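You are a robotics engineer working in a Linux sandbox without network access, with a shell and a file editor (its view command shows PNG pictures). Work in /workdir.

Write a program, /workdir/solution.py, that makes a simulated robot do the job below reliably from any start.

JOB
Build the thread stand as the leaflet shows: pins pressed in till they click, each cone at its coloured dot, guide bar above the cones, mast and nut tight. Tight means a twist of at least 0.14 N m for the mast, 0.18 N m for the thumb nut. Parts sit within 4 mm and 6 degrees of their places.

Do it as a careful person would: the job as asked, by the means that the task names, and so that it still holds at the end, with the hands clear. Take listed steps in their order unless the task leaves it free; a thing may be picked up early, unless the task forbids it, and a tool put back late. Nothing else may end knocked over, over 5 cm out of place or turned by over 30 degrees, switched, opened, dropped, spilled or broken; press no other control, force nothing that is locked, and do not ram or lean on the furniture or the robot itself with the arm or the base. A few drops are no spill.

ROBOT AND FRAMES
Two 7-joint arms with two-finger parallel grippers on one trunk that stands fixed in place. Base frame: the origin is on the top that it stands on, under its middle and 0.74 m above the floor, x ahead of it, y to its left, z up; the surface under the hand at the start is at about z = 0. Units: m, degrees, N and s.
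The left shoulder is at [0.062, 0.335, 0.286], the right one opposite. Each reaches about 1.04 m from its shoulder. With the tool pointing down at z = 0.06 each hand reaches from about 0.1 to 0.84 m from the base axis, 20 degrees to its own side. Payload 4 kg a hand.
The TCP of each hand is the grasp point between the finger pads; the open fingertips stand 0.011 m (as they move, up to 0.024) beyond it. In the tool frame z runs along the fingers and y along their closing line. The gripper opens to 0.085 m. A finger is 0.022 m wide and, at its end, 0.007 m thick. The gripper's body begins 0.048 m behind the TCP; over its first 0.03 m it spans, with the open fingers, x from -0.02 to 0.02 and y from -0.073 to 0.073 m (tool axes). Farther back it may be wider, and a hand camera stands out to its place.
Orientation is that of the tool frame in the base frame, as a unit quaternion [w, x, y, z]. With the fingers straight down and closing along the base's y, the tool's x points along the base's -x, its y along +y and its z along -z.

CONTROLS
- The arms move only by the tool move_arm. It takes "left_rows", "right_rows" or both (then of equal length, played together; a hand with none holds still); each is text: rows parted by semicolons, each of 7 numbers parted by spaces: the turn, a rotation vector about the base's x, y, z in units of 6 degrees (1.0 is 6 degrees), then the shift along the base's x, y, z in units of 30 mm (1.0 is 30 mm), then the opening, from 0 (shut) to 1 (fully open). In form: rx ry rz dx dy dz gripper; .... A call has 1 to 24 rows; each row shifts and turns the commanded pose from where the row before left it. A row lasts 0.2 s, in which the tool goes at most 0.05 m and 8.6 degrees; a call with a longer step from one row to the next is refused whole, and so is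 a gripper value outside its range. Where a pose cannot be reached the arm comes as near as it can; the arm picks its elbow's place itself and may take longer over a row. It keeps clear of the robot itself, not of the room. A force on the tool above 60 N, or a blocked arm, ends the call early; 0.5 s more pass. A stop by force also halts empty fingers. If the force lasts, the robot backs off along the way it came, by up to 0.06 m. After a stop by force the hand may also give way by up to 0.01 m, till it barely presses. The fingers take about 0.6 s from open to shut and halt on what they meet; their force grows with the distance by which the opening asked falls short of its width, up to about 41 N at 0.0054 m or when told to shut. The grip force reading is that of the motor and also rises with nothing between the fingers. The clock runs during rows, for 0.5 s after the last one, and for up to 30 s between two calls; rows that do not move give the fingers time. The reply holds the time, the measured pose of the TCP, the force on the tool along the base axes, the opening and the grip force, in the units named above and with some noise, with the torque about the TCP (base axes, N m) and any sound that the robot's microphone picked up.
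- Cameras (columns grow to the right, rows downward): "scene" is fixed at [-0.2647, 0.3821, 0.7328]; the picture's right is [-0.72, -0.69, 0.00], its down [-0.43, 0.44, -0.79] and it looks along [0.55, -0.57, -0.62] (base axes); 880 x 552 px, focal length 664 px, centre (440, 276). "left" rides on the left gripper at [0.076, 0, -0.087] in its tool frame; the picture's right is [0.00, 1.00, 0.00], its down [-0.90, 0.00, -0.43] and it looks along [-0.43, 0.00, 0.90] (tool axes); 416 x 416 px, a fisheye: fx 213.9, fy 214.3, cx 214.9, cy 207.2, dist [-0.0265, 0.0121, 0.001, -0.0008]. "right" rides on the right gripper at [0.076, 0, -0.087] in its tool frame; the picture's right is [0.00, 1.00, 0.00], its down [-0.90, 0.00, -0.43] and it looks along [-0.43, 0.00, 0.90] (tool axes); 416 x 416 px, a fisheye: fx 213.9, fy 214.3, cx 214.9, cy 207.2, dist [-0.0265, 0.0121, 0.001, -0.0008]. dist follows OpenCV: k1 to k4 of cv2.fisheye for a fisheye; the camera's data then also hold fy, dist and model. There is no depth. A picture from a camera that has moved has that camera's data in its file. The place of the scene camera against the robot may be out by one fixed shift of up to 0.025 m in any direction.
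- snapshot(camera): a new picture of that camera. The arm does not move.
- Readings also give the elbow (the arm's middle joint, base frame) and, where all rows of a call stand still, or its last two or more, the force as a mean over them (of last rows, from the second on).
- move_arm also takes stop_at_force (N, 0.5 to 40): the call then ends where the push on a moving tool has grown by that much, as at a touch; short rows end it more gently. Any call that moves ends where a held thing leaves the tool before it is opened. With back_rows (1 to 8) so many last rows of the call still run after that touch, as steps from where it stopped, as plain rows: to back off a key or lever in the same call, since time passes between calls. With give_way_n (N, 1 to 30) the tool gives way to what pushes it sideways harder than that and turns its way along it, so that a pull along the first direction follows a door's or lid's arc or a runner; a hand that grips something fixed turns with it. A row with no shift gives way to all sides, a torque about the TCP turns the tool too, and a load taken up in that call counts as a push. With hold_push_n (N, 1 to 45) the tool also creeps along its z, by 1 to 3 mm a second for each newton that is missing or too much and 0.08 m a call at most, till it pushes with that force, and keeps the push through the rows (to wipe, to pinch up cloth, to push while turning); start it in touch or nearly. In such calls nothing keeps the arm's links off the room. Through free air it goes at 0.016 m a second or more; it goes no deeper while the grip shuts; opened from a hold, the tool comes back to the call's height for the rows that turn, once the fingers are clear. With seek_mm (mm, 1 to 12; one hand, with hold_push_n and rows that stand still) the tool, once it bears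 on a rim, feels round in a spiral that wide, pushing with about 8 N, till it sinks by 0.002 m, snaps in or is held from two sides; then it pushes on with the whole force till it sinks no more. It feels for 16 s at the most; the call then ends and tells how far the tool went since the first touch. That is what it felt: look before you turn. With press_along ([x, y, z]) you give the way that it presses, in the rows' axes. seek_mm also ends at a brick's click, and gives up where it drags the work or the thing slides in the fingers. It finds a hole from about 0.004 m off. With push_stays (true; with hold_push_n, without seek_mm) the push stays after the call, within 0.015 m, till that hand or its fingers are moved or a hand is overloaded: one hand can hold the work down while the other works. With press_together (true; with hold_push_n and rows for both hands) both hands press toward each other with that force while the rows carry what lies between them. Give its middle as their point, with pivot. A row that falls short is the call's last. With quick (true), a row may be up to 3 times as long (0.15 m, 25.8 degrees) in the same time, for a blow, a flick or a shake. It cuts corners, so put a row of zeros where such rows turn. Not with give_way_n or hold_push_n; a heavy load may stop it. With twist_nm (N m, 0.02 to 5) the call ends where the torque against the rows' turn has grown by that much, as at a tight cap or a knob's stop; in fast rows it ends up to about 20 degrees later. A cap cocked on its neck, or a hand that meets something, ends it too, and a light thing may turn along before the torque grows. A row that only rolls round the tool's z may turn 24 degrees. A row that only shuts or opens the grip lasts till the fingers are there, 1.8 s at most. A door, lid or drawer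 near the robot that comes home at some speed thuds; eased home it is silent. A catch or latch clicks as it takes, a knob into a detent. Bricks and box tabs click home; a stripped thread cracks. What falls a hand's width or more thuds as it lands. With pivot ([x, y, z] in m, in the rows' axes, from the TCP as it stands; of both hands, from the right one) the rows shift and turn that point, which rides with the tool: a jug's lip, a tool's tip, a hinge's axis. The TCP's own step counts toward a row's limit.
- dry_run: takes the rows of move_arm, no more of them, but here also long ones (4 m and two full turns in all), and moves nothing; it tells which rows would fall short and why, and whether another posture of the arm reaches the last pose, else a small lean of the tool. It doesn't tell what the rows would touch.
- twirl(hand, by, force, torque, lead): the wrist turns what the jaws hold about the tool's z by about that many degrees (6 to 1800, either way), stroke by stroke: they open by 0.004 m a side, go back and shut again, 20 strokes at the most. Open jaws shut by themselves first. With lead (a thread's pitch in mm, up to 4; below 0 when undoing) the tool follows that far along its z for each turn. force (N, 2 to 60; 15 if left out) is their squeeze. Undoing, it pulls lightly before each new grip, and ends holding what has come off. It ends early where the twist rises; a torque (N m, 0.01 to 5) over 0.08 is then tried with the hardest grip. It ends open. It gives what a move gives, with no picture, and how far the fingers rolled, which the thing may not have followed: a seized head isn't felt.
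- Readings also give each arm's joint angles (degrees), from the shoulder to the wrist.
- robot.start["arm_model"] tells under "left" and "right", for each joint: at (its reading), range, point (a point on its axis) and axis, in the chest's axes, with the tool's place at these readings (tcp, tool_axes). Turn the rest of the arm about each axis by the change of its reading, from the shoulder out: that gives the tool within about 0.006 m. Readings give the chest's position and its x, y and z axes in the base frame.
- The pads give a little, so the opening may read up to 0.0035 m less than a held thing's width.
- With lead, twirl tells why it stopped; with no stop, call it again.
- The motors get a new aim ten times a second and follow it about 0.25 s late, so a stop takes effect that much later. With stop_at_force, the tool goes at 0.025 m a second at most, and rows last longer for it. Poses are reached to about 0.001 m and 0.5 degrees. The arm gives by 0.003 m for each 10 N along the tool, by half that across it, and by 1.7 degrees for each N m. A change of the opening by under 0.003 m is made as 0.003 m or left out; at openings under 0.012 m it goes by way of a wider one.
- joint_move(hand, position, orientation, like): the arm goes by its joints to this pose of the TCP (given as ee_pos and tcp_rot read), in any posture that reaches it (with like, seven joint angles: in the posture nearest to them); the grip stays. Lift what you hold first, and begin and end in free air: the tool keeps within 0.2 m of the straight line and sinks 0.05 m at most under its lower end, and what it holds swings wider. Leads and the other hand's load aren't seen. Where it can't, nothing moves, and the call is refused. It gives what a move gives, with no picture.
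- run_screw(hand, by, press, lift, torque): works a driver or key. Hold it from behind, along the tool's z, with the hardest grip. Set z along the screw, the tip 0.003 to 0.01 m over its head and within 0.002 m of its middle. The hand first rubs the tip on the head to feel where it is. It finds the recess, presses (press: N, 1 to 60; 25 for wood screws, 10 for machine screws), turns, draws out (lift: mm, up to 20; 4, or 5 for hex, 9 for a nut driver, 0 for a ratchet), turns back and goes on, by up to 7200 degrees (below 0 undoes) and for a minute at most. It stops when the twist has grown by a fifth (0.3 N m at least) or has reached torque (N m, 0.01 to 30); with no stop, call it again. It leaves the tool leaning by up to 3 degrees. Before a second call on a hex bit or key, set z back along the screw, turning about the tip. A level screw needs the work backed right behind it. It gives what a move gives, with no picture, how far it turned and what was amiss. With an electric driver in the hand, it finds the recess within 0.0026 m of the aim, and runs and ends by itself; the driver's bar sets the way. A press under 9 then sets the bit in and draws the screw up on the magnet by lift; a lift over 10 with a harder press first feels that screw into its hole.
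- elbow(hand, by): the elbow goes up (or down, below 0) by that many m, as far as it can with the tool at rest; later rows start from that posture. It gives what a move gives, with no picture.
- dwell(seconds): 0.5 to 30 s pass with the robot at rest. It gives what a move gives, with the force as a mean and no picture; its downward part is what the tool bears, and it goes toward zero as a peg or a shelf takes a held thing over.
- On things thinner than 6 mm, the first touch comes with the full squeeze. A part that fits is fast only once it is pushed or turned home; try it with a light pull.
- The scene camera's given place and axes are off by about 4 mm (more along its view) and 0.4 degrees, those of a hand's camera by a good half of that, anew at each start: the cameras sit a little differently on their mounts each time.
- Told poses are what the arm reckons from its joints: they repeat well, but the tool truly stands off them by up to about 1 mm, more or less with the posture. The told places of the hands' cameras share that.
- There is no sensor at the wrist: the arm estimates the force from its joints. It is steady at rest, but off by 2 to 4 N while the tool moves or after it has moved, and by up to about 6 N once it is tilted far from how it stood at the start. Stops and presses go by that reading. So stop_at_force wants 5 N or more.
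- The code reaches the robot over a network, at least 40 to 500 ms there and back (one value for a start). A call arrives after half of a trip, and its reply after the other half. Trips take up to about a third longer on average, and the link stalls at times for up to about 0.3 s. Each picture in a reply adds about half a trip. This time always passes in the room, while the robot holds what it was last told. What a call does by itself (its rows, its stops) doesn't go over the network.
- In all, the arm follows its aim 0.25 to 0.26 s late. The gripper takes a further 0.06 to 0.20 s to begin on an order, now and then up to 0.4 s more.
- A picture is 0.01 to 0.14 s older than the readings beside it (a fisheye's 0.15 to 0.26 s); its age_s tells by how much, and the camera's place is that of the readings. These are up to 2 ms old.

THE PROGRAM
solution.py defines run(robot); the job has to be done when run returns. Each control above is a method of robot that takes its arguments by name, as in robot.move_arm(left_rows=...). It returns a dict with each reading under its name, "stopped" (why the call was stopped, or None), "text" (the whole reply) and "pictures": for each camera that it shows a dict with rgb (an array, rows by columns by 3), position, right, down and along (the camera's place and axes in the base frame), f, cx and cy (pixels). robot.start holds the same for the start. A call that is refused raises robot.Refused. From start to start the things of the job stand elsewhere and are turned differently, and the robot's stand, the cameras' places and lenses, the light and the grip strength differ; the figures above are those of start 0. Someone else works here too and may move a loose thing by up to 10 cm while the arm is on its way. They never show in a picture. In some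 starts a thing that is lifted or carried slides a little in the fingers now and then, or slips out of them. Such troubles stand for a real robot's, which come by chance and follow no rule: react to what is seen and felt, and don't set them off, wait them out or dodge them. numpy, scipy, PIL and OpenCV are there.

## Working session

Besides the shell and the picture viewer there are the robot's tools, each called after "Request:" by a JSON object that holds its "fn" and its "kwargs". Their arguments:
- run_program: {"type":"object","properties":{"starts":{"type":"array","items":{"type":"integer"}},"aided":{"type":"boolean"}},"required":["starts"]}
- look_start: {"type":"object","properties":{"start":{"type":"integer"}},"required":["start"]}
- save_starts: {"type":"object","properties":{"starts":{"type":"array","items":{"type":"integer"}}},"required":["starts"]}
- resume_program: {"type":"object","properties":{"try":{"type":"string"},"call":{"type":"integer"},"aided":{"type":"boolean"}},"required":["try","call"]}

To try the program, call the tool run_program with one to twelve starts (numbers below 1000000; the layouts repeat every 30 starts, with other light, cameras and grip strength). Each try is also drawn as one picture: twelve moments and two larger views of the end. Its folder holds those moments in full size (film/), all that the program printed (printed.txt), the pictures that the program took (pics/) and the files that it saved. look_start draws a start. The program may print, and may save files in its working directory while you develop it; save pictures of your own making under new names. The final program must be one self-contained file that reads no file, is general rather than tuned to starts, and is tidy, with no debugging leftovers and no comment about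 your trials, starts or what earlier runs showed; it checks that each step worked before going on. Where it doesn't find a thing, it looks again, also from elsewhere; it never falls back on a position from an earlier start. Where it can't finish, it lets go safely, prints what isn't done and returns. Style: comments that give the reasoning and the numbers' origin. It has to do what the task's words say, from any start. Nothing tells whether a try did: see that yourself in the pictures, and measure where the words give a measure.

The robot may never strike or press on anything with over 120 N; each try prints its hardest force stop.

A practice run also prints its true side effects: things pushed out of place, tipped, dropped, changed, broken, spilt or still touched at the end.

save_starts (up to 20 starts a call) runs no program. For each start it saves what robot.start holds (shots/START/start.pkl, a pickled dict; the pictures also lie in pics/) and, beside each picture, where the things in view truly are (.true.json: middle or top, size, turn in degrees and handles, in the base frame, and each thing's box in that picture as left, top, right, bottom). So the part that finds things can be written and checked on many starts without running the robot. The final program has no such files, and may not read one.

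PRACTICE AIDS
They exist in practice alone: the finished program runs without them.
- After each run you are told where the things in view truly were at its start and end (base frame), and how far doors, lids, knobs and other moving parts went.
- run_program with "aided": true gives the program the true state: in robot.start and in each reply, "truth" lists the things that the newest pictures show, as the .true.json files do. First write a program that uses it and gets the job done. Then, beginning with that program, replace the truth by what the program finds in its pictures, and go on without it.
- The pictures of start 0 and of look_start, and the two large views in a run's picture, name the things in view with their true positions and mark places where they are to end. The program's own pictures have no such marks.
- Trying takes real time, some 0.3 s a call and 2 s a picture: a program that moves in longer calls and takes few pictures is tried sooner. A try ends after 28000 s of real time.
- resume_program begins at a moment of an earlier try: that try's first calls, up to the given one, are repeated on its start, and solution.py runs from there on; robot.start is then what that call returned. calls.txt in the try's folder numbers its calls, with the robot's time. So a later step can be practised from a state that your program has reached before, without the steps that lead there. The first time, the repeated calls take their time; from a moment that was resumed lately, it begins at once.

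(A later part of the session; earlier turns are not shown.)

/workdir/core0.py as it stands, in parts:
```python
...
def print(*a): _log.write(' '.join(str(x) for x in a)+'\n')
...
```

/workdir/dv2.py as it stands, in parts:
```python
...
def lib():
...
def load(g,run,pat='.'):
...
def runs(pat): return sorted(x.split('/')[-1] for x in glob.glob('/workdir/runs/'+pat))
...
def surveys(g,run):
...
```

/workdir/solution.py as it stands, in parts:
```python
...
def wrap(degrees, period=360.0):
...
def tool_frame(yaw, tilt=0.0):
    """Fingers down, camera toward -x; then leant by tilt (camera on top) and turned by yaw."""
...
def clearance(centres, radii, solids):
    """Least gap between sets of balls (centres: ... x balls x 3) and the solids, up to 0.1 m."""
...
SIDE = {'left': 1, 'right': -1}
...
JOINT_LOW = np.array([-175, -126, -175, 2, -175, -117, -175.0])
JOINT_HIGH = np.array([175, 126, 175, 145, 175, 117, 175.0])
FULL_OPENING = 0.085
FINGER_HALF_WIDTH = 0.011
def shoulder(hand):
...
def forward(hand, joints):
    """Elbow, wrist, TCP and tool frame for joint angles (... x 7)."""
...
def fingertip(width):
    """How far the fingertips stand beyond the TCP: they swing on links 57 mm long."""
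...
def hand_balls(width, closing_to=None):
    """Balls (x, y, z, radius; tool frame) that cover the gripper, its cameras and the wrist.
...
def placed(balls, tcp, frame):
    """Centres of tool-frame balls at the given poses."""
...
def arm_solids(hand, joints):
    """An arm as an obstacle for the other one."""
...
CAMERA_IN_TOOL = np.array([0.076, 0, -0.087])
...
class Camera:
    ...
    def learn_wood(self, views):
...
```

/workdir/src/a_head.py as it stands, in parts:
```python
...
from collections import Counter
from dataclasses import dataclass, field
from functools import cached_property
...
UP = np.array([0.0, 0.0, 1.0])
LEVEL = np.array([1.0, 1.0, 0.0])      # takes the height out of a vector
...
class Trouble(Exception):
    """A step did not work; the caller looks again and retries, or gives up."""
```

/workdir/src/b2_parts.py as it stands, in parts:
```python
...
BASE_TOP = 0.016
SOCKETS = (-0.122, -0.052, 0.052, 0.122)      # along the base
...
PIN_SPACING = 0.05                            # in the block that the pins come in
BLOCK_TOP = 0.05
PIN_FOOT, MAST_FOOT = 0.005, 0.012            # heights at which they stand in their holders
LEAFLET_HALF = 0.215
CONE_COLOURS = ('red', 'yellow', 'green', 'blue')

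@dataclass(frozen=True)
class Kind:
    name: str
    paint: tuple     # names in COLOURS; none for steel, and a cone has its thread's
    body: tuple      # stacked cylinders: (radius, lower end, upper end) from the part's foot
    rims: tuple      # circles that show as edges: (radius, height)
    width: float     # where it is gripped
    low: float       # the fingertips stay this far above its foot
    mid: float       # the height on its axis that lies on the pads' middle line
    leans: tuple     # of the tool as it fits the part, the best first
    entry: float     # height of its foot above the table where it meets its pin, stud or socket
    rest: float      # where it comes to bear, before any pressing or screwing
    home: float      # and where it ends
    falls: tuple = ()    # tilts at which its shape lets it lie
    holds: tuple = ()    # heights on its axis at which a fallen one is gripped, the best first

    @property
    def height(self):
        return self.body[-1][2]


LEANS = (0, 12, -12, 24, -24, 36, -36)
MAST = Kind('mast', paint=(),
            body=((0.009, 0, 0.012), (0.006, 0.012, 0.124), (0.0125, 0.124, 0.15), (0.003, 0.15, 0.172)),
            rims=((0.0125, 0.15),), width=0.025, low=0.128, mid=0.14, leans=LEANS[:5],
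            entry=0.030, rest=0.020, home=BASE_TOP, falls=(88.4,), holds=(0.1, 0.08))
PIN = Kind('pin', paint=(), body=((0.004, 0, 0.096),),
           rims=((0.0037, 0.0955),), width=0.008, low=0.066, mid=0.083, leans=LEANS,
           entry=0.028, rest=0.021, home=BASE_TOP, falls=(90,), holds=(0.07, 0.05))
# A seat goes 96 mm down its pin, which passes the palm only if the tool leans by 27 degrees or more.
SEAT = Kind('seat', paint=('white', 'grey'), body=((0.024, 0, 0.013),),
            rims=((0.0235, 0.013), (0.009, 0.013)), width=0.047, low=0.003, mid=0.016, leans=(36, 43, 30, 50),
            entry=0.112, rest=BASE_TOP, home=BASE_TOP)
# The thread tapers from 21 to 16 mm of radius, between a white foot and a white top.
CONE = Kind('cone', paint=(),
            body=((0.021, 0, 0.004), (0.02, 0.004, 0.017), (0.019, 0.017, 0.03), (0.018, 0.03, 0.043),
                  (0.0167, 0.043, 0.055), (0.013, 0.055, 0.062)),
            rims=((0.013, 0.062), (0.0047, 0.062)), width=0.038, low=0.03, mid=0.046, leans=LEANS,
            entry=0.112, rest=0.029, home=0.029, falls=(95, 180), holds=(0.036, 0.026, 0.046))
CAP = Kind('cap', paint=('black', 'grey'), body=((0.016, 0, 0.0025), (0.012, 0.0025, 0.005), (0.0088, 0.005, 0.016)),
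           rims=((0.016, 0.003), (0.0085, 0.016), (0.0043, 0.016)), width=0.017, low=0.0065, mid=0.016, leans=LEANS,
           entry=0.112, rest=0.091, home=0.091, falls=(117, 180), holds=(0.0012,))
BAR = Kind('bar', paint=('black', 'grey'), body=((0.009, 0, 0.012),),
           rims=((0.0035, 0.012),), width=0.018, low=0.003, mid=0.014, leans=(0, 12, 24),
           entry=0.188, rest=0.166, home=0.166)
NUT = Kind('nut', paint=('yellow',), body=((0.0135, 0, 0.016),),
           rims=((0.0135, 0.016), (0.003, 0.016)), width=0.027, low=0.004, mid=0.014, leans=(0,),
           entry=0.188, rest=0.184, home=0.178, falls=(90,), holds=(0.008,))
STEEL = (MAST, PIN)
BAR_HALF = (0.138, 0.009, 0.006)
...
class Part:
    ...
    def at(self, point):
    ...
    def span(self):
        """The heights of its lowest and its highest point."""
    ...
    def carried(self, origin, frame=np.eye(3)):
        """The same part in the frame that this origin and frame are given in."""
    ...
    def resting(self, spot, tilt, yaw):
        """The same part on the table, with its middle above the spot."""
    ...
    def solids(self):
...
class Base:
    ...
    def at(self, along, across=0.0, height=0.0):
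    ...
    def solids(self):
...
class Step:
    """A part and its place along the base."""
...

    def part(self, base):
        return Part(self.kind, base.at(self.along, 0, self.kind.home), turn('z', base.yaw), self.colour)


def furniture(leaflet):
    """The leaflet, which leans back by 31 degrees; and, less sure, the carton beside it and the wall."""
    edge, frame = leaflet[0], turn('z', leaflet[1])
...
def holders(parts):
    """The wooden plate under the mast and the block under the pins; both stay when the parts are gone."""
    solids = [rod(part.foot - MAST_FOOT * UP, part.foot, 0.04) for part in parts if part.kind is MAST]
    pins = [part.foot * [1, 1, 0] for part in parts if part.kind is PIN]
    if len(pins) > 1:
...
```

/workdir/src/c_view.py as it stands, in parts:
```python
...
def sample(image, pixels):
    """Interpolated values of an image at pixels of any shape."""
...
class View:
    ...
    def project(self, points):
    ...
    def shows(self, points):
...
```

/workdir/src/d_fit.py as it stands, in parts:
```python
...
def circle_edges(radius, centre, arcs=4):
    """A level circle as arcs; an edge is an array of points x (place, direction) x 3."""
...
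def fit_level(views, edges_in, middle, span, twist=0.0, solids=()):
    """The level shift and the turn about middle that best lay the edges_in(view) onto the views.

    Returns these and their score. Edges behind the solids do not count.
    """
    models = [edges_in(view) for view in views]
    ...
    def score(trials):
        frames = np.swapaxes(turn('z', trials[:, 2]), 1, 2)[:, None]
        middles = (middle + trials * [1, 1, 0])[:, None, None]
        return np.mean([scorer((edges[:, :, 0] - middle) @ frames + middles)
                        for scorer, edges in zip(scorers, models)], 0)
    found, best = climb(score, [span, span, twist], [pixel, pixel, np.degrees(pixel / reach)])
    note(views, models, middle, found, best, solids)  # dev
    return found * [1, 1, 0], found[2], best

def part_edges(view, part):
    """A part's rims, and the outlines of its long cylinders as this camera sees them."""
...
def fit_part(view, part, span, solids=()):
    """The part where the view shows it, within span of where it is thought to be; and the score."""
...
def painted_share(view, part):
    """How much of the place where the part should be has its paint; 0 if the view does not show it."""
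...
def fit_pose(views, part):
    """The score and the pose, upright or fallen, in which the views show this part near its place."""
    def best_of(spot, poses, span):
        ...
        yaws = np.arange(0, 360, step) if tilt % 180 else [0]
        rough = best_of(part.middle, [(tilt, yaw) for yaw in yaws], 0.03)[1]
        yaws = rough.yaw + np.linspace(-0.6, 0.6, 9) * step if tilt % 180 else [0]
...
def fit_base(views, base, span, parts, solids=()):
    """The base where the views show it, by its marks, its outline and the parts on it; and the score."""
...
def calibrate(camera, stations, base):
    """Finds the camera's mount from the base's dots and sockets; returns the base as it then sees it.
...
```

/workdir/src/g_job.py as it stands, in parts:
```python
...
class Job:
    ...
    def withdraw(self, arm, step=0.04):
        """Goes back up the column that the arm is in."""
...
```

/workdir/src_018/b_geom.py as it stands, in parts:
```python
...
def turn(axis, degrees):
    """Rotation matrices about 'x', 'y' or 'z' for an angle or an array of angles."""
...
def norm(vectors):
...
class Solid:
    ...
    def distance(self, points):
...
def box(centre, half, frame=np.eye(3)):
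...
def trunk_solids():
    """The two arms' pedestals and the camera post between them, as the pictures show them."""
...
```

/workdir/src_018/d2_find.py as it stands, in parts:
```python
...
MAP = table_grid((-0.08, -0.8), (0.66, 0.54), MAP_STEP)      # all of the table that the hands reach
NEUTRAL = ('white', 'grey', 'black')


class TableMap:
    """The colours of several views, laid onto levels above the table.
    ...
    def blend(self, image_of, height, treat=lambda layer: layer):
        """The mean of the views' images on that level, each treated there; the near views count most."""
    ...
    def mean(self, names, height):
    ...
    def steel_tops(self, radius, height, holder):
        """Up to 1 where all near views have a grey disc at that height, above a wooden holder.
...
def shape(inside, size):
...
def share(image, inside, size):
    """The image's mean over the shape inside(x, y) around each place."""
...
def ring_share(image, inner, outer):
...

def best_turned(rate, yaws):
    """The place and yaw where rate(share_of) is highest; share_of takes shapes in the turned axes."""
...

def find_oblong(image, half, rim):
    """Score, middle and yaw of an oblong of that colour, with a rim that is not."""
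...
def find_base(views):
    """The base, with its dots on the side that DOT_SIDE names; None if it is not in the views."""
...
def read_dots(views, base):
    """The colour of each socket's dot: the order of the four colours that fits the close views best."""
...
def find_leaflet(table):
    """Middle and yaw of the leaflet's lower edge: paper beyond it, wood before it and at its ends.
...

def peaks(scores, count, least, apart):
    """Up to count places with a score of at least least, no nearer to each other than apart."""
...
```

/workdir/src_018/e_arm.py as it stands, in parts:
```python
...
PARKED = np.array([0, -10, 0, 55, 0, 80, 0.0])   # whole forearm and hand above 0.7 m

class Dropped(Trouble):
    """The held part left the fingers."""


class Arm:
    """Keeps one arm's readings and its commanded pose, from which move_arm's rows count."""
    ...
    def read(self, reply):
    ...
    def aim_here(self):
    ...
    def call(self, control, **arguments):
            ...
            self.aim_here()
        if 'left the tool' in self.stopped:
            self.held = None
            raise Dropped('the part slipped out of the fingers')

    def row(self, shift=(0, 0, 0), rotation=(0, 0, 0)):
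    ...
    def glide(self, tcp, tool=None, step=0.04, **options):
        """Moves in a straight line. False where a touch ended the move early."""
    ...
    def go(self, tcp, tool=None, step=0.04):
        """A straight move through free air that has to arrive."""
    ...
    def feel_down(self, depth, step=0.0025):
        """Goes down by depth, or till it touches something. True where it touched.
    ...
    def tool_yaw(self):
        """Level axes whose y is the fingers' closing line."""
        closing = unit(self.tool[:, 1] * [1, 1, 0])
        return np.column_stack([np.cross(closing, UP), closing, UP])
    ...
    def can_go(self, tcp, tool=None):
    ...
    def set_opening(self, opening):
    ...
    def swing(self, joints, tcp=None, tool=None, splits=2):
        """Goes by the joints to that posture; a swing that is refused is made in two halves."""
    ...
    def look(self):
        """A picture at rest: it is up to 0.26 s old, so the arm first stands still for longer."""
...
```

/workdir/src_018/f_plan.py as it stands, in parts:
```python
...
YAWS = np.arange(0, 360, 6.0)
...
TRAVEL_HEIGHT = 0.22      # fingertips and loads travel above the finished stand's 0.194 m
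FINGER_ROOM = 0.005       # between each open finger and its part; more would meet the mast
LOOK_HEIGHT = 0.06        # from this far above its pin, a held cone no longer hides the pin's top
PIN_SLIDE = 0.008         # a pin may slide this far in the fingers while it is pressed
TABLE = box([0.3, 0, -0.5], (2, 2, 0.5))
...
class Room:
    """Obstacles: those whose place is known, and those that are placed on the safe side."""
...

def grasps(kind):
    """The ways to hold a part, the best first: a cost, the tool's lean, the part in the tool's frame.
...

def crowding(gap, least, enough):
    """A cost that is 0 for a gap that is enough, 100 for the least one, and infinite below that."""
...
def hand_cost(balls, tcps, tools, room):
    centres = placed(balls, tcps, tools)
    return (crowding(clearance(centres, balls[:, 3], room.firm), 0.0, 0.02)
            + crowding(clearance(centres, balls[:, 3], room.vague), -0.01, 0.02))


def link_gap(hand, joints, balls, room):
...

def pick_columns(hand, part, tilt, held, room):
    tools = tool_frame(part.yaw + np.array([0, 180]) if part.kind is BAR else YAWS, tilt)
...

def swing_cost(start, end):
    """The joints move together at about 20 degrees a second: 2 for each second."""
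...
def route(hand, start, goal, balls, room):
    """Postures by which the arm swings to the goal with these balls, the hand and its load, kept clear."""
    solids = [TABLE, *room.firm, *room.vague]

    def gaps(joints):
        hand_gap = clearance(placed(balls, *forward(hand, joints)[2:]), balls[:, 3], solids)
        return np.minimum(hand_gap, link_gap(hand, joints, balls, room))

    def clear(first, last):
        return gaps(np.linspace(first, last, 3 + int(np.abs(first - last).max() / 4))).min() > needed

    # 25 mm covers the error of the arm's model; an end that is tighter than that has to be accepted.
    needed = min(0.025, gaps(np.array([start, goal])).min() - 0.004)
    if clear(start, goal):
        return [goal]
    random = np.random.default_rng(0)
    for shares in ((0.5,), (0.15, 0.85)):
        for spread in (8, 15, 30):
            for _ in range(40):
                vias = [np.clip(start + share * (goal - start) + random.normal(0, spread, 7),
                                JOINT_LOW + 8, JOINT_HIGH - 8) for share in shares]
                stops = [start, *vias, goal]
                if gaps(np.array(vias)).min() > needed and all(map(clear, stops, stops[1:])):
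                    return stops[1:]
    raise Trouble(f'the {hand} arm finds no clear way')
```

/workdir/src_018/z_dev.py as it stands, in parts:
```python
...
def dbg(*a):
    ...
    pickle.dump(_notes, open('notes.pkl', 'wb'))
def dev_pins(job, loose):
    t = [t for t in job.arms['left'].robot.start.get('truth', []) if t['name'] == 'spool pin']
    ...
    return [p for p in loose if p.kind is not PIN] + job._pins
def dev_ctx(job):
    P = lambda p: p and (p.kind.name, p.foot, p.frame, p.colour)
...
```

```bash
cd /workdir && python3 - <<'E'
p='src/d_fit.py'; s=open(p).read()
s=s.replace("rough = best_of(part.middle, [(tilt, yaw) for yaw in yaws], 0.03)[1]","rough = best_of(part.middle, [(tilt, yaw) for yaw in yaws], 0.012 + part.kind.height / 8)[1]")
open(p,'w').write(s)
p='src/d2_find.py'; s=open(p).read()
s=s.replace("NEUTRAL = ('white', 'grey', 'black')\n","")
i=s.index('def peaks(')
s=s[:i]+'''def peaks(scores, count, least, apart=0.025):
    """Up to count places with a score of at least least, no nearer to each other than apart."""
    scores, found = scores.copy(), []
    while len(found) < count and scores.max() >= least:
        found.append(MAP.reshape(-1, 3)[scores.argmax()].copy())
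        dbg('   peak', float(scores.max()), found[-1][:2])  # dev
        scores[norm(MAP - found[-1]) < apart] = 0
    dbg('   next', float(scores.max()), MAP.reshape(-1, 3)[scores.argmax()][:2])  # dev
    return found


def score_at(scores, place):
    return scores[norm(MAP - place) < 0.004].max(initial=0)


def clear_of(solids, margin=0.008):
    """Where on the map none of the solids is near the table."""
    clear = np.ones(MAP.shape[:2], np.float32)
    for solid in solids:
        clear[solid.distance(MAP + 0.006 * UP) < margin] = 0
    return clear


def find_mast(table, trust):
    """Many things make a grey disc in one view: the best spots are tried against the mast's outline."""
    tops = table.steel_tops(MAST.width / 2, MAST_FOOT + MAST.rims[0][1], MAST_FOOT) * trust
    best = (0.15, [])
    for place in peaks(tops, 12, 0.2):
        mast = Part(MAST, place + MAST_FOOT * UP)
        top = mast.at(UP * MAST.rims[0][1])
        views = sorted((view for view in table.views if view.shows(top[None])[0]),
                       key=lambda view: norm(view.place - top) * (1.5 if view.camera.poor else 1))[:4]
        if len(views) > 1:
            shift, _, outline = fit_level(views, lambda view: part_edges(view, mast), top, 0.008, 0, mast.solids())
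            ring = circle_edges(0.008, top + shift)[:, :, 0]
            grey = np.mean([np.clip(sample(view.tint, view.project(ring)).mean() / 0.1, 0, 1) for view in views])
            score = outline * grey * score_at(tops, place)
            dbg('   mast', score, outline, grey, place)  # dev
            if score > best[0]:
                best = (score, [mast.carried(shift)])
    return best[1]


def find_pins(table, trust, count):
    """The pins that stand in their block: the best row of four holes is found, then the pins in it."""
    tops = table.steel_tops(PIN.width / 2, PIN_FOOT + PIN.height, BLOCK_TOP) * trust
    holes = (np.arange(4) - 1.5) * PIN_SPACING
    near = np.sqrt(cv2.dilate(tops * (tops > 0.2), np.ones((3, 3), np.uint8)))
    _, middle, yaw = best_turned(lambda share_of: share_of(
        near, lambda u, v: np.hypot(abs(u[..., None] - holes).min(-1), v) < 0.0015, 0.08), np.arange(0, 180, 2.0))
    row = np.min([norm(MAP - middle - hole * turn('z', yaw)[:, 0]) for hole in holes], 0) < 0.006
    dbg('pin row', middle, yaw)  # dev
    return [Part(PIN, place + PIN_FOOT * UP) for place in peaks(tops * row, count, 0.25)]


def find_standing(table, wanted, trust, holders):
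    """The loose parts that stand upright.

    wanted counts them by kind and colour; trust is a map of how likely a place is to hold a part.
    """
    parts, trust = [], trust.copy()

    def take(found):
        parts.extend(found)
        trust[:] *= clear_of([solid for part in found for solid in part.solids()])

    def take_best(kind, scores, least, colour=''):
        dbg(kind.name, colour)  # dev
        take([Part(kind, place, colour=colour) for place in peaks(scores * trust, wanted[kind, colour], least)])

    black = table.mean(('black',), 0.01)
    if wanted[BAR, '']:
        score, middle, yaw = find_oblong(black * (trust > 0), BAR_HALF, 0.014)
        dbg('bar', score, middle, yaw)  # dev
        take([Part(BAR, middle, turn('z', yaw))] if score > 0.4 else [])
    top = table.mean(('white', 'grey'), CONE.height)
    top = ring_share(top, 0.006, 0.011) * (1 - ring_share(top, 0.017, 0.022))
    for colour in CONE_COLOURS:
        take_best(CONE, top * np.minimum(1, 3 * ring_share(table.mean((colour,), 0.025), 0, 0.019)), 0.15, colour)
    white = table.mean(('white', 'grey'), SEAT.height)
    take_best(SEAT, ring_share(white, 0.012, 0.021) * (1 - ring_share(white, 0.029, 0.036))
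              * (1 - ring_share(white, 0, 0.006)), 0.2)
    take_best(CAP, ring_share(black, 0, 0.012) * (1 - ring_share(black, 0.021, 0.027)) ** 3, 0.3)
    brass = table.mean(('yellow',), 0.01)
    take_best(NUT, ring_share(brass, 0.004, 0.011) * (1 - ring_share(brass, 0.019, 0.025)) ** 3
              * ring_share(1 - table.mean(('white',), 0.0), 0.019, 0.03), 0.3)
    # Steel is hard to see, so it needs more evidence away from where its holders are known to be.
    if holders:
        trust *= 1 - 0.4 * clear_of(holders, 0.0)
    if wanted[MAST, '']:
        take(find_mast(table, trust))
    if wanted[PIN, '']:
        take(find_pins(table, trust, wanted[PIN, '']))
    return parts


def leads(table, part, trust, count):
    """The likeliest places of a missing part like this one, however it may lie on the wood."""
    kind = part.kind
    radius = max(piece[0] for piece in kind.body)
    paint = table.blend(lambda view: view.paint(part), min(radius, kind.height / 2 + 0.003))
    wood = table.mean(('wood', 'yellow'), 0.0)
    if kind not in STEEL:
        size = np.hypot(radius, kind.height / 2)
        return peaks(trust * ring_share(paint, 0, 0.7 * radius) * ring_share(wood, size + 0.01, size + 0.04)
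                     * (1 - ring_share(paint, size + 0.004, size + 0.01)) ** 2, count, 0.05)
    half = kind.height / 2 - 0.008

    def rate(share_of):
        def strip(image, low, high):
            return share_of(image, lambda u, v: (abs(u) < half) & (v > low) & (v < high), half + 0.02)
        # A line that stands out on both sides; an edge does not.
        beside = np.maximum(strip(paint, radius + 0.002, radius + 0.008), strip(paint, -radius - 0.008, -radius - 0.002))
        return (strip(paint, -0.003, 0.003) - beside) * trust
    return peaks(np.max(list(turned_scores(rate, np.arange(0, 180, 4.0))), 0), count, 0.05, half)
'''
i=s.index('def best_turned'); j=s.index('def find_oblong')
s=s[:i]+'''def turned_scores(rate, yaws):
    """For each yaw the map rate(share_of); share_of is share with its shapes in the turned axes."""
    for yaw in yaws:
        cos, sin = np.cos(np.radians(yaw)), np.sin(np.radians(yaw))
        yield rate(lambda image, inside, size: share(
            image, lambda x, y: inside(x * cos + y * sin, y * cos - x * sin), size))


def best_turned(rate, yaws):
    """The highest of the turned_scores, with its place and yaw."""
    scores, yaw = max(zip(turned_scores(rate, yaws), yaws), key=lambda found: found[0].max())
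    return scores.max(), MAP.reshape(-1, 3)[scores.argmax()].copy(), yaw


'''+s[j:]
open(p,'w').write(s)
E
cat > /tmp/t13.py <<'E'
import sys,time; sys.path.insert(0,'/workdir')
from dv2 import *
g=lib(); globals().update({k:v for k,v in g.items() if not k.startswith('__')})
L=[]; g['dbg']=lambda *a:L.append(a)
K={'mast':MAST,'thread cone':CONE,'spool cap':CAP,'cone seat':SEAT}
for run in runs('018_*')[1:]:
    SS=surveys(g,run); S=SS[-1]; table=TableMap(S); first=[v for v in load(g,run,'^hover')][0]; H=holders(first.loose)
    TT=[(' '.join(t[1:-5]),np.array([float(x.strip('[,]')) for x in t[-5:-2]]),int(t[-1])) for t in [l.split() for l in open(f'/workdir/runs/{run}/log.txt') if l.startswith('thing')]]
    edge,frame=S[0].leaflet[0],turn('z',S[0].leaflet[1])
    trust=clear_of(trunk_solids()+S[0].base.solids()+[box(edge+frame@[.1,0,0],(.1,LEAFLET_HALF,.1),frame)])
    W=Counter({(MAST,''):1,(PIN,''):4,(SEAT,''):4,(CAP,''):4,(BAR,''):1,(NUT,''):1,**{(CONE,c):1 for c in CONE_COLOURS}})
    L.clear(); t=time.time(); P=find_standing(table,W,trust,H); t=time.time()-t
    i=[k for k,a in enumerate(L) if a[0]=='pin row'][0]
    print(run,'%.0fs'%t,dict(Counter(p.kind.name for p in P)),'mast',np.round(sorted([a[1] for a in L if a[0]=='   mast'])[-1:],2),'pins',[round(a[1],2) for a in L[i+1:]])
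    kept=[p for p in P if p.kind in(BAR,MAST,PIN) or any(o.kind is p.kind and norm(o.foot-p.foot)<.008 for o in S[0].loose)]
    trust=trust*clear_of([s for p in kept for s in p.solids()],.002)
    for kind,col in [(MAST,''),(PIN,''),(CAP,''),(SEAT,''),(NUT,'')]+[(CONE,c) for c in CONE_COLOURS]:
        miss=W[kind,col]-sum(p.kind is kind and p.colour==col for p in kept)
        if miss or kind is PIN:
            L.clear(); t=time.time(); Q=leads(table,Part(kind,np.zeros(3),colour=col),trust,miss+2); t=time.time()-t
            print('    ',kind.name,col,miss,'%.0fs'%t,' '.join('%.2f'%a[1]+(''.join('*%d(%.0f)'%(tt[2],norm((tt[1]-q)[:2])*1000) for tt in TT if K.get(tt[0]) is kind and norm((tt[1]-q)[:2])<.03) or '@%.2f,%.2f'%tuple(q[:2])) for a,q in zip(L,Q)))
E
python3 /tmp/t13.py
```

```text
018_start37 7s {'bar': 1, 'cone': 4, 'seat': 4, 'cap': 4, 'nut': 1, 'mast': 1, 'pin': 4} mast [0.3] pins [0.82, 0.8, 0.67, 0.67, 0.0]
     pin  0 2s 0.32@-0.03,0.36 0.26@0.38,0.08
     cap  3 0s 0.78*0(1) 0.68*0(2) 0.52*117(2) 0.34@0.46,-0.14 0.27@0.29,0.13
     seat  1 0s 0.73*180(1) 0.36@0.46,-0.15 0.26@0.26,0.39
     nut  1 0s 0.95@0.38,0.13 0.38@0.52,-0.27 0.28@0.52,-0.30
     cone yellow 1 0s 0.87*95(4) 0.74@0.38,0.13 0.41*95(21)
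     cone green 1 0s 0.59*95(7) 0.29*95(19) 0.25*95(21)
018_start39 6s {'bar': 1, 'cone': 4, 'seat': 4, 'cap': 4, 'nut': 1, 'pin': 4} mast [0.1] pins [0.84, 0.82, 0.78, 0.73, 0.0]
     mast  1 1s 0.87*88(11) 0.46@0.45,-0.39 0.43@0.32,-0.48
     pin  0 2s 0.68@0.40,-0.42 0.55@0.37,-0.45
     cap  3 0s 0.78*0(1) 0.56*117(3) 0.42@0.44,-0.39 0.37*0(11) 0.33*0(4)
     seat  1 0s 0.54*0(3) 0.34@0.34,-0.47 0.33@0.44,-0.40
     nut  1 0s 0.91@0.39,0.13 0.29@0.53,-0.41 0.26@0.33,-0.41
     cone yellow 1 0s 0.73*95(4) 0.66@0.39,0.13 0.36@0.54,-0.41
     cone green 1 0s 0.89*95(7) 0.46*95(23) 0.44*95(18)
018_start40 6s {'bar': 1, 'cone': 4, 'seat': 4, 'cap': 4, 'nut': 1, 'mast': 1, 'pin': 4} mast [0.33] pins [0.78, 0.76, 0.72, 0.61, 0.0]
     pin  0 2s 0.37@-0.03,0.36 0.24@0.05,0.04
     cap  3 0s 0.69*0(0) 0.62*0(1) 0.60*0(1) 0.31@0.39,-0.28 0.29*0(13)
     seat  1 0s 0.60*0(2) 0.30@0.09,-0.41 0.24@0.39,-0.28
     nut  1 0s 0.84@0.39,0.19 0.27@0.48,-0.36 0.24@0.10,-0.51
     cone yellow 1 0s 0.58*95(10) 0.57@0.39,0.19 0.41*95(16)
     cone green 1 0s 0.87*95(3) 0.42*95(23) 0.27*95(25)
018_start41 6s {'bar': 1, 'cone': 4, 'seat': 4, 'cap': 4, 'nut': 1, 'mast': 1, 'pin': 4} mast [0.29] pins [0.72, 0.71, 0.62, 0.62, 0.0]
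     pin  0 2s 0.34@-0.03,0.37 0.25@0.35,-0.00
     cap  3 0s 0.73*0(1) 0.66*0(2) 0.61*0(2) 0.30@0.23,-0.33 0.29*0(12)
     seat  1 0s 0.75*180(1) 0.31@0.40,-0.15 0.26@0.41,-0.36
     nut  1 0s 0.95@0.37,0.13 0.31@0.24,-0.37 0.30@0.21,-0.36
     cone yellow 1 0s 0.89*95(6) 0.77@0.37,0.13 0.54*95(20)
     cone green 1 0s 0.64*0(4) 0.31*0(21) 0.23*0(24)
018_start42 6s {'bar': 1, 'cone': 4, 'seat': 4, 'cap': 4, 'nut': 1, 'pin': 4} mast [0.09] pins [0.8, 0.78, 0.77, 0.74, 0.0]
     mast  1 1s 0.91*88(10) 0.49@0.42,-0.39 0.44@0.39,-0.54
     pin  0 2s 0.71@0.41,-0.44 0.58@0.40,-0.48
     cap  3 0s 0.66*180(1) 0.58*117(2) 0.43@0.42,-0.40 0.36*117(3) 0.30*0(11)
     seat  1 0s 0.78*0(2) 0.49@0.39,-0.53 0.42@0.42,-0.41
     nut  1 0s 0.92@0.39,-0.04 0.30@0.53,-0.41 0.30@0.13,-0.55
     cone yellow 1 0s 0.71*95(12) 0.69@0.39,-0.04 0.52*95(16)
     cone green 1 0s 0.77*95(3) 0.37*95(22) 0.31*95(26)
     cone blue 1 0s 0.40*0(8) 0.13*0(17) 0.12*0(25)
018_start44 6s {'bar': 1, 'cone': 4, 'seat': 4, 'cap': 4, 'nut': 1, 'mast': 1, 'pin': 4} mast [0.31] pins [0.81, 0.78, 0.74, 0.73, 0.0]
     pin  0 2s 0.32@-0.03,0.37 0.31@0.38,-0.41
     cap  3 0s 0.76@0.42,0.04 0.71@0.21,-0.22 0.70@0.10,0.13 0.28@0.12,0.06 0.27@0.46,-0.34
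     seat  1 0s 0.69@0.18,-0.07 0.34@0.37,-0.45 0.34@0.46,-0.34
     nut  1 0s 0.90@0.40,0.13 0.28@0.53,-0.41 0.28@0.38,-0.46
     cone yellow 1 0s 0.80@0.40,-0.44 0.69@0.40,0.13 0.38@0.39,-0.46
     cone green 1 0s 0.80@0.22,-0.59 0.51@0.21,-0.56 0.28@0.24,-0.57
018_start46 6s {'bar': 1, 'cone': 4, 'seat': 4, 'cap': 4, 'nut': 1, 'mast': 1, 'pin': 4} mast [0.35] pins [0.78, 0.72, 0.71, 0.67, 0.0]
     pin  0 2s 0.40@-0.03,0.36 0.37@0.30,-0.55
     cap  3 0s 0.76@0.31,0.10 0.61@0.26,0.13 0.48@0.22,0.15 0.27@0.15,-0.28 0.25@0.16,-0.30
     seat  1 0s 0.66@0.43,0.10 0.25@0.30,-0.56 0.25@0.18,-0.41
     nut  1 0s 0.94@0.36,0.03 0.32@0.48,-0.36 0.29@0.26,-0.44
     cone red 1 0s 0.81@0.31,-0.59 0.37@0.31,-0.56 0.36@0.29,-0.57
     cone yellow 1 0s 0.75@0.25,-0.43 0.73@0.36,0.03 0.49@0.24,-0.41
     cone green 1 0s 0.70@0.23,-0.55 0.39@0.25,-0.56 0.28@0.24,-0.53
```

```bash
cd /workdir && python3 - <<'E'
# ---- planner
p='src/f_plan.py'; s=open(p).read()
i=s.index('def grasps(kind):'); j=s.index('def crowding(')
s=s[:i]+'''@dataclass
class Grip:
    """A way to pick a part up."""
    held: Part           # the part in the tool's frame
    lean: float          # of the tool
    yaws: np.ndarray     # that the tool may have
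    width: float
    opening: float
    cost: float

    @property
    def open_hand(self):
        return hand_balls(self.opening, self.width)


def in_hand(part, width, lean, tilt, point, depth):
    """A tilted part in the frame of a leaning tool.

    The part's given point lies on the pads' middle line, depth above the fingertips' lower corners.
    """
    to_tips = (depth - FINGER_HALF_WIDTH * abs(np.sin(np.radians(lean)))) / np.cos(np.radians(lean))
    frame = tool_frame(0, lean - tilt).T
    return Part(part.kind, (fingertip(width) - to_tips) * UP - frame @ point, frame, part.colour)


def upright_lean(held):
    """The tool's lean at which the part that it holds is upright."""
    return np.degrees(np.arctan2(held.frame[0, 2], -held.frame[2, 2]))


def lowest_tip(width, tool):
    """The height of the fingertips' lower corners above the TCP."""
    return fingertip(width) * tool[2, 2] - FINGER_HALF_WIDTH * abs(tool[2, 0])


def headroom(held, tool):
    """How far the hand rises from its grip till the fingertips are above the part."""
    return held.carried(0, tool).span[1] - lowest_tip(held.kind.width, tool) + 0.004


def standing_grips(part, leans):
    """The best first. The bar may also be held off its middle, where that is hemmed in."""
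    kind = part.kind
    offsets = (0, 0.026, -0.026, 0.06, -0.06, 0.09, -0.09) if kind is BAR else (0,)
    yaws = part.yaw + np.array([0, 180]) if kind is BAR else YAWS
    for (room, cost), offset, (rank, lean) in itertools.product(FINGER_ROOMS, offsets, enumerate(leans)):
        held = in_hand(part, kind.width, lean, 0, [offset, 0, kind.mid], kind.mid - kind.low)
        yield Grip(held, lean, yaws, kind.width, kind.width + 2 * room,
                   cost + rank * (16 if kind in STEEL else 6) + 800 * abs(offset))


def fallen_grips(part):
    """Across the axis, with the tool leaning along it; the camera may be on either side."""
    for (room, cost), (rank, hold), lean, side in itertools.product(
            FINGER_ROOMS, enumerate(part.kind.holds), range(-40, 61, 10), (1, -1)):
        width = 2 * next(radius for radius, _, high in part.kind.body if hold <= high)
        # The fingertips stop 2 mm above the table, or 1 mm for the thin pin.
        depth = np.clip(part.at(hold * UP)[2] - 0.002, 0.003, 0.014)
        held = in_hand(part, width, lean, side * part.tilt, hold * UP, depth)
        yaws = YAWS if part.tilt > 170 else np.array([part.yaw + 90 - 90 * side])
        balls = hand_balls(width)
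        if clearance(balls[:, :3], balls[:, 3], held.solids()) > -0.0035:      # only the pads meet the part
            yield Grip(held, lean, yaws, width, width + 2 * room, cost + 10 * rank + 0.3 * abs(lean))


def fitting_grips(part):
    """The grips with which the part can go straight to its place."""
    if not part.fallen:
        return list(standing_grips(part, part.kind.leans))
    # The thin steel parts would not stand on the table; the others are stood up there first.
    return [grip for grip in fallen_grips(part) if part.kind in STEEL and -52 < upright_lean(grip.held) < 82]


'''+s[j:]
s=s.replace('''FINGER_ROOM = 0.005       # between each open finger and its part; more would meet the mast
''','''FINGER_ROOM = 0.005       # between each open finger and its part; more would meet the mast
FINGER_ROOMS = ((FINGER_ROOM, 0), (0.0025, 80))      # with their costs: less will do in a tight place
''')
s=s.replace('''    centres = placed(balls, tcps, tools)
    return (crowding(clearance(centres, balls[:, 3], room.firm), 0.0, 0.02)
            + crowding(clearance(centres, balls[:, 3], room.vague), -0.01, 0.02))
''','''    centres, radii = placed(balls, tcps, tools), balls[:, 3]
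    behind_fingers = balls[:, 2] < -0.03
    return (crowding(clearance(centres, radii, room.firm), 0.0, 0.02)
            + crowding(clearance(centres, radii, room.vague), -0.01, 0.02)
            + crowding((centres[..., 2] - radii)[..., behind_fingers].min(-1), 0.004, 0.014))
''')
i=s.index('def pick_columns('); j=s.index('def swing_cost(')
s=s[:i]+'''def view_columns(hand, place, yaw, room, extra_cost=0.0):
    """Poses that have the camera at this place, with the tool upright and at about this yaw."""
    turned = np.arange(-90, 91, 15)
    tools = tool_frame(yaw + turned)
    return columns(hand, place - tools @ CAMERA_IN_TOOL, tools, (0, 0), hand_balls(FULL_OPENING), room,
                   extra_cost + 0.6 * abs(turned))


def pick_columns(hand, part, grip, room):
    tools = tool_frame(grip.yaws, grip.lean)
    rises = (0.09, TRAVEL_HEIGHT - part.span[0])
    return columns(hand, part.foot - tools @ grip.held.foot, tools, rises, grip.open_hand, room)


def place_columns(hand, target, held, room):
    """The fingers open only at the bottom; on the way up they close again, to pass the mast."""
    kind = target.kind
    tools = tool_frame(target.yaw + (np.array([0, 180]) if kind is BAR else YAWS), upright_lean(held))
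    tcps = target.foot - tools @ held.foot - (PIN_SLIDE if kind is PIN else 0) * UP
    opened = tcps[:, None] + np.linspace(0, headroom(held, tools[0]), 3)[:, None] * UP
    open_hand = hand_balls(kind.width + 2 * FINGER_ROOM, kind.width)
    opening_cost = 0.5 * hand_cost(open_hand, opened, tools[:, None], room).max(1)
    rises = (kind.entry + LOOK_HEIGHT - kind.home, TRAVEL_HEIGHT - kind.home)
    return columns(hand, tcps, tools, rises, hand_balls(kind.width), room, opening_cost)


def rest_columns(hand, grip, lean, spots, room):
    """Columns that set the held part on the table at one of the spots, with the tool at this lean."""
    tools = np.repeat(tool_frame(YAWS[::3], lean), len(spots), 0)
    height = -min(grip.held.carried(0, tools[0]).span[0], lowest_tip(grip.width, tools[0]))
    tcps = (np.resize(spots, (len(tools), 3)) - tools @ grip.held.middle) * LEVEL + height * UP
    load = grip.held.balls()
    hemmed_in = crowding(clearance(placed(load, tcps, tools), load[:, 3], room.firm + room.vague), 0.01, 0.06)
    return columns(hand, tcps, tools, (0.09, TRAVEL_HEIGHT), grip.open_hand, room, hemmed_in)


def twirl_columns(hand, target, grip, stroke, room):
    """Upright columns from which the open hand can roll by stroke degrees; clockwise is positive."""
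    kind, sense = target.kind, int(np.sign(stroke))
    tools = tool_frame(YAWS)
    tcps = target.foot - tools @ grip.held.foot
    around = hand_cost(hand_balls(kind.width + 0.012, kind.width), tcps, tools, room)
    swept = np.max([np.roll(around, sense * turned) for turned in range(int(abs(stroke) / YAWS[1]) + 3)], 0)
    found = columns(hand, tcps, tools, (0.05, TRAVEL_HEIGHT - kind.home - kind.low), grip.open_hand, room, swept)
    # Tightening turns the last joint toward its end on the arm's own side: it starts well short of that.
    return [column for column in found if -135 < sense * SIDE[hand] * column.joints[6] < max(-60, 130 - abs(stroke))]


'''+s[j:]
i=s.index('    solids = [TABLE, *room.firm, *room.vague]\n\n    def gaps')
s=s[:i]+'''    def gaps(joints):
        """The least gaps, in all of these postures, to the firm things and to the vague ones."""
        centres = placed(balls, *forward(hand, joints)[2:])
        firm = np.minimum(clearance(centres, balls[:, 3], [TABLE, *room.firm]), link_gap(hand, joints, balls, room))
        return np.array([firm.min(), clearance(centres, balls[:, 3], room.vague).min()])

    def clear(first, last):
        return all(gaps(np.linspace(first, last, 3 + int(np.abs(first - last).max() / 4))) > needed)

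    # 25 mm covers the error of the arm's model; an end that is tighter than that has to be accepted.
    needed = np.minimum([0.025, 0.01], gaps(np.array([start, goal])) - [0.004, 0.01])
    if clear(start, goal):
        return [goal]
    random = np.random.default_rng(0)
    for shares in ((0.5,), (0.15, 0.85)):
        for spread in (8, 15, 30):
            for _ in range(40):
                vias = [np.clip(start + share * (goal - start) + random.normal(0, spread, 7),
                                JOINT_LOW + 8, JOINT_HIGH - 8) for share in shares]
                stops = [start, *vias, goal]
                if all(gaps(np.array(vias)) > needed) and all(map(clear, stops, stops[1:])):
                    return stops[1:]
    raise Trouble(f'the {hand} arm finds no clear way')
'''
open(p,'w').write(s)

# ---- arm
p='src/e_arm.py'; s=open(p).read()
s=s.replace('''class Dropped(Trouble):
    """The held part left the fingers."""


''','')
s=s.replace('''        if 'left the tool' in self.stopped:
            self.held = None
            raise Dropped('the part slipped out of the fingers')
''','''        slipped = 'left the tool' in self.stopped
        if slipped:
            # The closing fingers may catch the part again by its top: their width then tells.
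            self.read(self.robot.dwell(seconds=1.5))
        if self.held and self.width < 0.003:
            self.held = None
            raise Trouble('the part slipped out of the fingers')
        if self.held and slipped:
            raise Trouble('the part slipped in the fingers')
''')
s=s.replace('''    @property
    def tool_yaw(self):''','''    def reach_down(self, depth):
        """Goes down through what should be free air. A touch has to come twice, as the reading can jump."""
        floor = self.aim[2] - depth
        if all(self.feel_down(self.aim[2] - floor, step=0.004) for _ in range(2)):
            raise Trouble('the fingers met something on their way down')

    def press(self, travel):
        """Pushes down in steps of 2 mm, or 7 N, till it clicks, has gone that far or pushes with 45 N."""
        floor = self.tcp[2] - travel
        for _ in range(16):
            if self.heard or self.stopped.count('60') or self.tcp[2] < floor or norm(self.force) > 45:
                break
            self.glide(self.aim - 0.002 * UP)
            dbg('press', self.tcp[2], self.force, self.heard)  # dev

    @property
    def tool_yaw(self):''').replace(" or self.stopped.count('60')","")
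s=s.replace("self.tool[:, 1] * [1, 1, 0]","self.tool[:, 1] * LEVEL")
open(p,'w').write(s)

# ---- fits
p='src/d_fit.py'; s=open(p).read()
s=s.replace('''    Returns these and their score. Edges behind the solids do not count.
    """''','''    Returns these and their score. Edges behind the solids do not count, and of two places that fit
    about equally well the nearer one wins.
    """''')
s=s.replace('''        middles = (middle + trials * [1, 1, 0])[:, None, None]
        return np.mean([scorer((edges[:, :, 0] - middle) @ frames + middles)
                        for scorer, edges in zip(scorers, models)], 0)
''','''        middles = (middle + trials * LEVEL)[:, None, None]
        return np.mean([scorer((edges[:, :, 0] - middle) @ frames + middles) for scorer, edges in zip(scorers, models)],
                       0) - 0.03 * norm(trials / [span, span, twist or 1]) ** 2
''').replace("return found * [1, 1, 0], found[2], best","return found * LEVEL, found[2], best")
open(p,'w').write(s)
p='src/b2_parts.py'; s=open(p).read()
s=s.replace("part.foot * [1, 1, 0]","part.foot * LEVEL")
s=s.replace('''    def part(self, base):
        return Part(self.kind, base.at(self.along, 0, self.kind.home), turn('z', base.yaw), self.colour)
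''','''    def part(self, base, height=None):
        foot = base.at(self.along, 0, self.kind.home if height is None else height)
        return Part(self.kind, foot, turn('z', base.yaw), self.colour)
''')
s=s.replace('''def furniture(leaflet):
    """The leaflet, which leans back by 31 degrees; and, less sure, the carton beside it and the wall."""''','''def under_leaflet(leaflet):
    edge, frame = leaflet[0], turn('z', leaflet[1])
    return box(edge + frame @ [0.1, 0, 0], (0.1, LEAFLET_HALF, 0.1), frame)


def furniture(leaflet):
    """The leaflet, which leans back by 31 degrees; and, less sure, the carton beside it and the wall."""''')
open(p,'w').write(s)
E
cat > src/g_place.py <<'E'
# ---------------------------------------------------------------- the workplace

# Where each camera looks from (x, y, and the tool's yaw), 0.4 m above the table. The far views
# have the steel parts against the wood; the near ones see both sides of the post and the pedestals.
VIEWPOINTS = {'right': ((0.2, -0.55, 105), (0.42, -0.5, 150), (0.46, -0.24, 180), (0.16, -0.14, 0)),
              'left': ((0.16, 0.14, 0), (0.46, 0.0, 180), (0.46, 0.24, 180), (0.28, 0.38, -120))}
VIEW_HEIGHT = 0.4
LEFT_WALL = box([0, 0.62, 1], (2, 0.1, 1))
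FAR_WALL = box([0.79, 0, 1], (0.1, 2, 1))      # on the safe side, till the leaflet shows where it is


class Workplace:
    """What is known about the table, and how the arms get about above it and look at it."""

    def __init__(self, robot):
        self.arms = {hand: Arm(robot, hand) for hand in ('right', 'left')}
        self.base = self.leaflet = self.wood = None
        self.steps, self.done = [], []       # done: the steps whose parts are on the base
        self.loose, self.holders = [], []
        self.doubts = []                     # places where a close look did not bear the survey out
        self.surveys = self.attempt = 0
        self.random = np.random.default_rng(0)

    # ------------------------------------------------------------ the room

    def wanted(self):
        return Counter((step.kind, step.colour) for step in self.steps if step not in self.done)

    def missing(self):
        parts = self.loose + [arm.held for arm in self.arms.values() if arm.held]
        return self.wanted() - Counter((part.kind, part.colour) for part in parts)

    def cover(self):
        """How high something unseen may stand on the table: a cone, or a part that is not accounted for."""
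        kinds = [CONE, *(kind for kind, _ in self.missing())] if self.steps else [MAST]
        return max(kind.height for kind in kinds) + 0.012

    def stand(self, but_at=None):
        """The solids of the parts that are on the base, except those at one place."""
        return [solid for step in self.done if step.along != but_at for solid in step.part(self.base).solids()]

    def room(self, hand, picking=None, placing=None):
        """What this hand has to avoid while the other is parked, apart from what it works on."""
        firm = trunk_solids() + arm_solids('left' if hand == 'right' else 'right', PARKED)
        vague = [LEFT_WALL] if picking or placing else [LEFT_WALL, box([0.3, 0, 0], (2, 2, self.cover()))]
        if self.leaflet is None:
            return Room(firm, vague + [FAR_WALL])
        sheet, beyond = furniture(self.leaflet)
        firm += [sheet, *self.holders] + [solid for part in self.loose if part is not picking
                                          for solid in part.solids()]
        firm += self.stand(placing.along) if placing else self.stand() + self.base.solids()
        return Room(firm, vague + beyond)

    def open_spots(self, room):
        """Places on the bare wood before the robot with the most room round them, rather near the base."""
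        gap = clearance(MAP[..., None, :] + 0.02 * UP, np.zeros(1), room.firm + room.vague)
        bare = ring_share(self.wood, 0, 0.06) ** 4 * (MAP[..., 0] > 0.12)
        return peaks(gap * bare / (1 + norm(MAP - self.base.middle)), 6, 0.01, 0.08)

    # ------------------------------------------------------------ moving about

    def swing_to(self, arm, joints, tcp=None, tool=None):
        balls = hand_balls(arm.width)
        if arm.held:
            balls = np.concatenate([balls, arm.held.balls()])
        for via in route(arm.name, arm.joints, joints, balls, self.room(arm.name))[:-1]:
            arm.swing(via)
        arm.swing(joints, tcp, tool)

    def park(self, arm):
        if not arm.parked:
            self.swing_to(arm, np.append(PARKED[:6], np.clip(arm.joints[6], -160, 160)))

    def enter(self, column, opening=None):
        """Parks the other arm and brings this one to the column's top."""
        for hand, arm in self.arms.items():
            if hand != column.hand:
                self.park(arm)
        arm = self.arms[column.hand]
        if opening is not None and abs(opening - arm.opening) > 0.002:
            arm.set_opening(opening)
        arm.ceiling = 0.0
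        self.swing_to(arm, column.joints, column.top, column.tool)
        arm.ceiling = column.top[2]
        return arm

    def entry_cost(self, column):
        """After a failure some chance is mixed in, so that the same posture is not tried for ever."""
        arm = self.arms[column.hand]
        return (column.cost + swing_cost(arm.joints, column.joints) + 15 * arm.parked + 60 * arm.camera.poor
                + 30 * min(self.attempt, 3) * self.random.random())

    def nearest(self, found):
        """The best of these columns, counting the way to it."""
        if not found:
            raise Trouble('no arm has room for that')
        return min(found, key=self.entry_cost)

    # ------------------------------------------------------------ looking

    def look_from(self, found):
        return [self.enter(self.nearest(found), FULL_OPENING).look()] if found else []

    def look_around(self):
        """Views of the whole table, from other places each time."""
        offset = (0.03 if self.surveys else 0) * turn('z', 137.5 * self.surveys)[:, 0]
        self.surveys += 1
        views = []
        for hand, arm in self.arms.items():
            arm.robot.tag = 'survey'  # dev
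            own = [view for x, y, yaw in VIEWPOINTS[hand] for view in
                   self.look_from(view_columns(hand, offset + [x, y, VIEW_HEIGHT], yaw, self.room(hand)))]
            if arm.camera.wood is None:
                arm.camera.learn_wood(own)
            views += own
        return views

    def look_closely(self, part):
        """Three views from all round the part, each as low as there is room for."""
        floor, views = max(self.cover(), part.span[1] if part.foot[2] > 0.02 else 0), []
        for yaw in 360 * self.random.random() + np.array([0, 120, 240]):
            self.arms['left'].robot.tag = 'close ' + part.kind.name  # dev
            place = part.middle * LEVEL - 0.09 * turn('z', yaw)[:, 0] + floor * UP
            views += self.look_from([column for hand in HANDS for height in (0.125, 0.19, 0.28) for column in
                                     view_columns(hand, place + height * UP, yaw, self.room(hand), 600 * height)])
        return views

    def roll_views(self, arm):
        """Two stations above the base, at each of which the camera rolls round the shut fingers.

        Nothing tall stands on the base's middle line yet, and the camera passes above the mast.
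        """
        spots = [self.base.at(along) for along in np.linspace(-0.12, 0.12, 9)]
        spot = min(spots, key=lambda spot: abs(norm((spot - shoulder(arm.name))[:2]) - 0.42)
                   + 0.3 * norm(spot - self.base.middle))
        outward = spot - shoulder(arm.name)
        yaws = np.degrees(np.arctan2(outward[1], outward[0])) + np.array([50, 137, 223, 310])
        room = Room(self.room(arm.name).firm, [LEFT_WALL])
        stations = []
        for height in (0.27, 0.14):
            tcp = spot + height * UP
            ends = [columns(arm.name, tcp[None], tool_frame([yaw]), (0, 0), hand_balls(0), room) for yaw in yaws]
            poses = [min(found, key=lambda column: column.cost) for found in ends if found]
            poses.sort(key=lambda column: column.joints[6] * -np.sign(arm.joints[6]))
            arm.robot.tag = f'cal{height}'  # dev
            stations.append([])
            for column in poses:
                if not stations[0]:
                    self.enter(column, 0)
                else:
                    arm.go(tcp)
                    arm.swing(column.joints, tcp, column.tool)
                stations[-1].append(arm.look())
        arm.withdraw()
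        return stations

    # ------------------------------------------------------------ taking stock

    def get_bearings(self):
        """Finds the base, calibrates both cameras on it, reads which colour goes where, and finds the parts."""
        views = self.look_around()
        _quiet[0] = True  # dev
        base = find_base(views)
        if base is None:
            raise Trouble('the base is not in view')
        self.base, close = base, []
        for arm in reversed(self.arms.values()):
            stations = self.roll_views(arm)
            close += itertools.chain(*stations)
            own = [[view] for view in views if view.camera is arm.camera]
            self.base = calibrate(arm.camera, stations + own, self.base)
        colours = dict(zip(SOCKETS, read_dots(close, self.base)))
        dbg('dots', colours)  # dev
        # The leaflet's order. The inner places come first, while the hand still has room for them.
        self.steps = [Step(MAST), *(Step(kind, along, colours[along] if kind is CONE else '')
                                    for kind in (PIN, SEAT, CONE, CAP) for along in sorted(SOCKETS, key=abs)),
                      Step(BAR), Step(NUT)]
        self.take_stock(views, first=True)
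        _quiet[0] = False  # dev

    def resurvey(self):
        views = self.look_around()
        _quiet[0] = True  # dev
        found = find_base(views)
        if found:
            # The search by colour is only good to a few mm, and may take one end for the other.
            turned = wrap(found.yaw - self.base.yaw, 180)
            if norm(found.middle - self.base.middle) + 0.002 * abs(turned) > 0.006:
                self.base = Base(found.middle, self.base.yaw + turned)
        self.track_base(views, 0.006)
        self.take_stock(views)
        _quiet[0] = False  # dev

    def track_base(self, views, span=0.004, solids=()):
        """Follows the base, which shifts a little as parts go on, and which someone may move."""
        base, score = fit_base(views, self.base, span, [step.part(self.base) for step in self.done], solids)
        dbg('base fit', score, (base.middle - self.base.middle)[:2] * 1000, base.yaw - self.base.yaw)  # dev
        # In its place it scores 0.3 to 0.55, beside it about 0.2. A retry has just had a survey.
        if score < (0.15 if self.attempt else 0.24):
            raise Trouble('the base is not where it was')
        self.base = base

    def take_stock(self, views, first=False):
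        """Finds the leaflet and all parts that are still loose."""
        table = TableMap(views)
        self.leaflet = self.leaflet or find_leaflet(table)
        if self.leaflet is None:
            raise Trouble('the leaflet is not in view')
        self.wood = table.mean(('wood', 'yellow'), 0.0)
        trust = clear_of([*trunk_solids(), *self.base.solids(), under_leaflet(self.leaflet)])
        for place in self.doubts:
            trust[norm(MAP - place * LEVEL) < 0.015] *= 0.7

        def unmoved(part):
            return any(old.kind is part.kind and not old.fallen and norm(old.foot - part.foot) < 0.008
                       for old in self.loose)
        # A round part at a new place may have fallen there: only a close look tells how it lies.
        self.loose = [part for part in find_standing(table, self.wanted(), trust, self.holders)
                      if first or part.kind in (BAR, *STEEL) or unmoved(part)]
        self.holders += holders([part for part in self.loose
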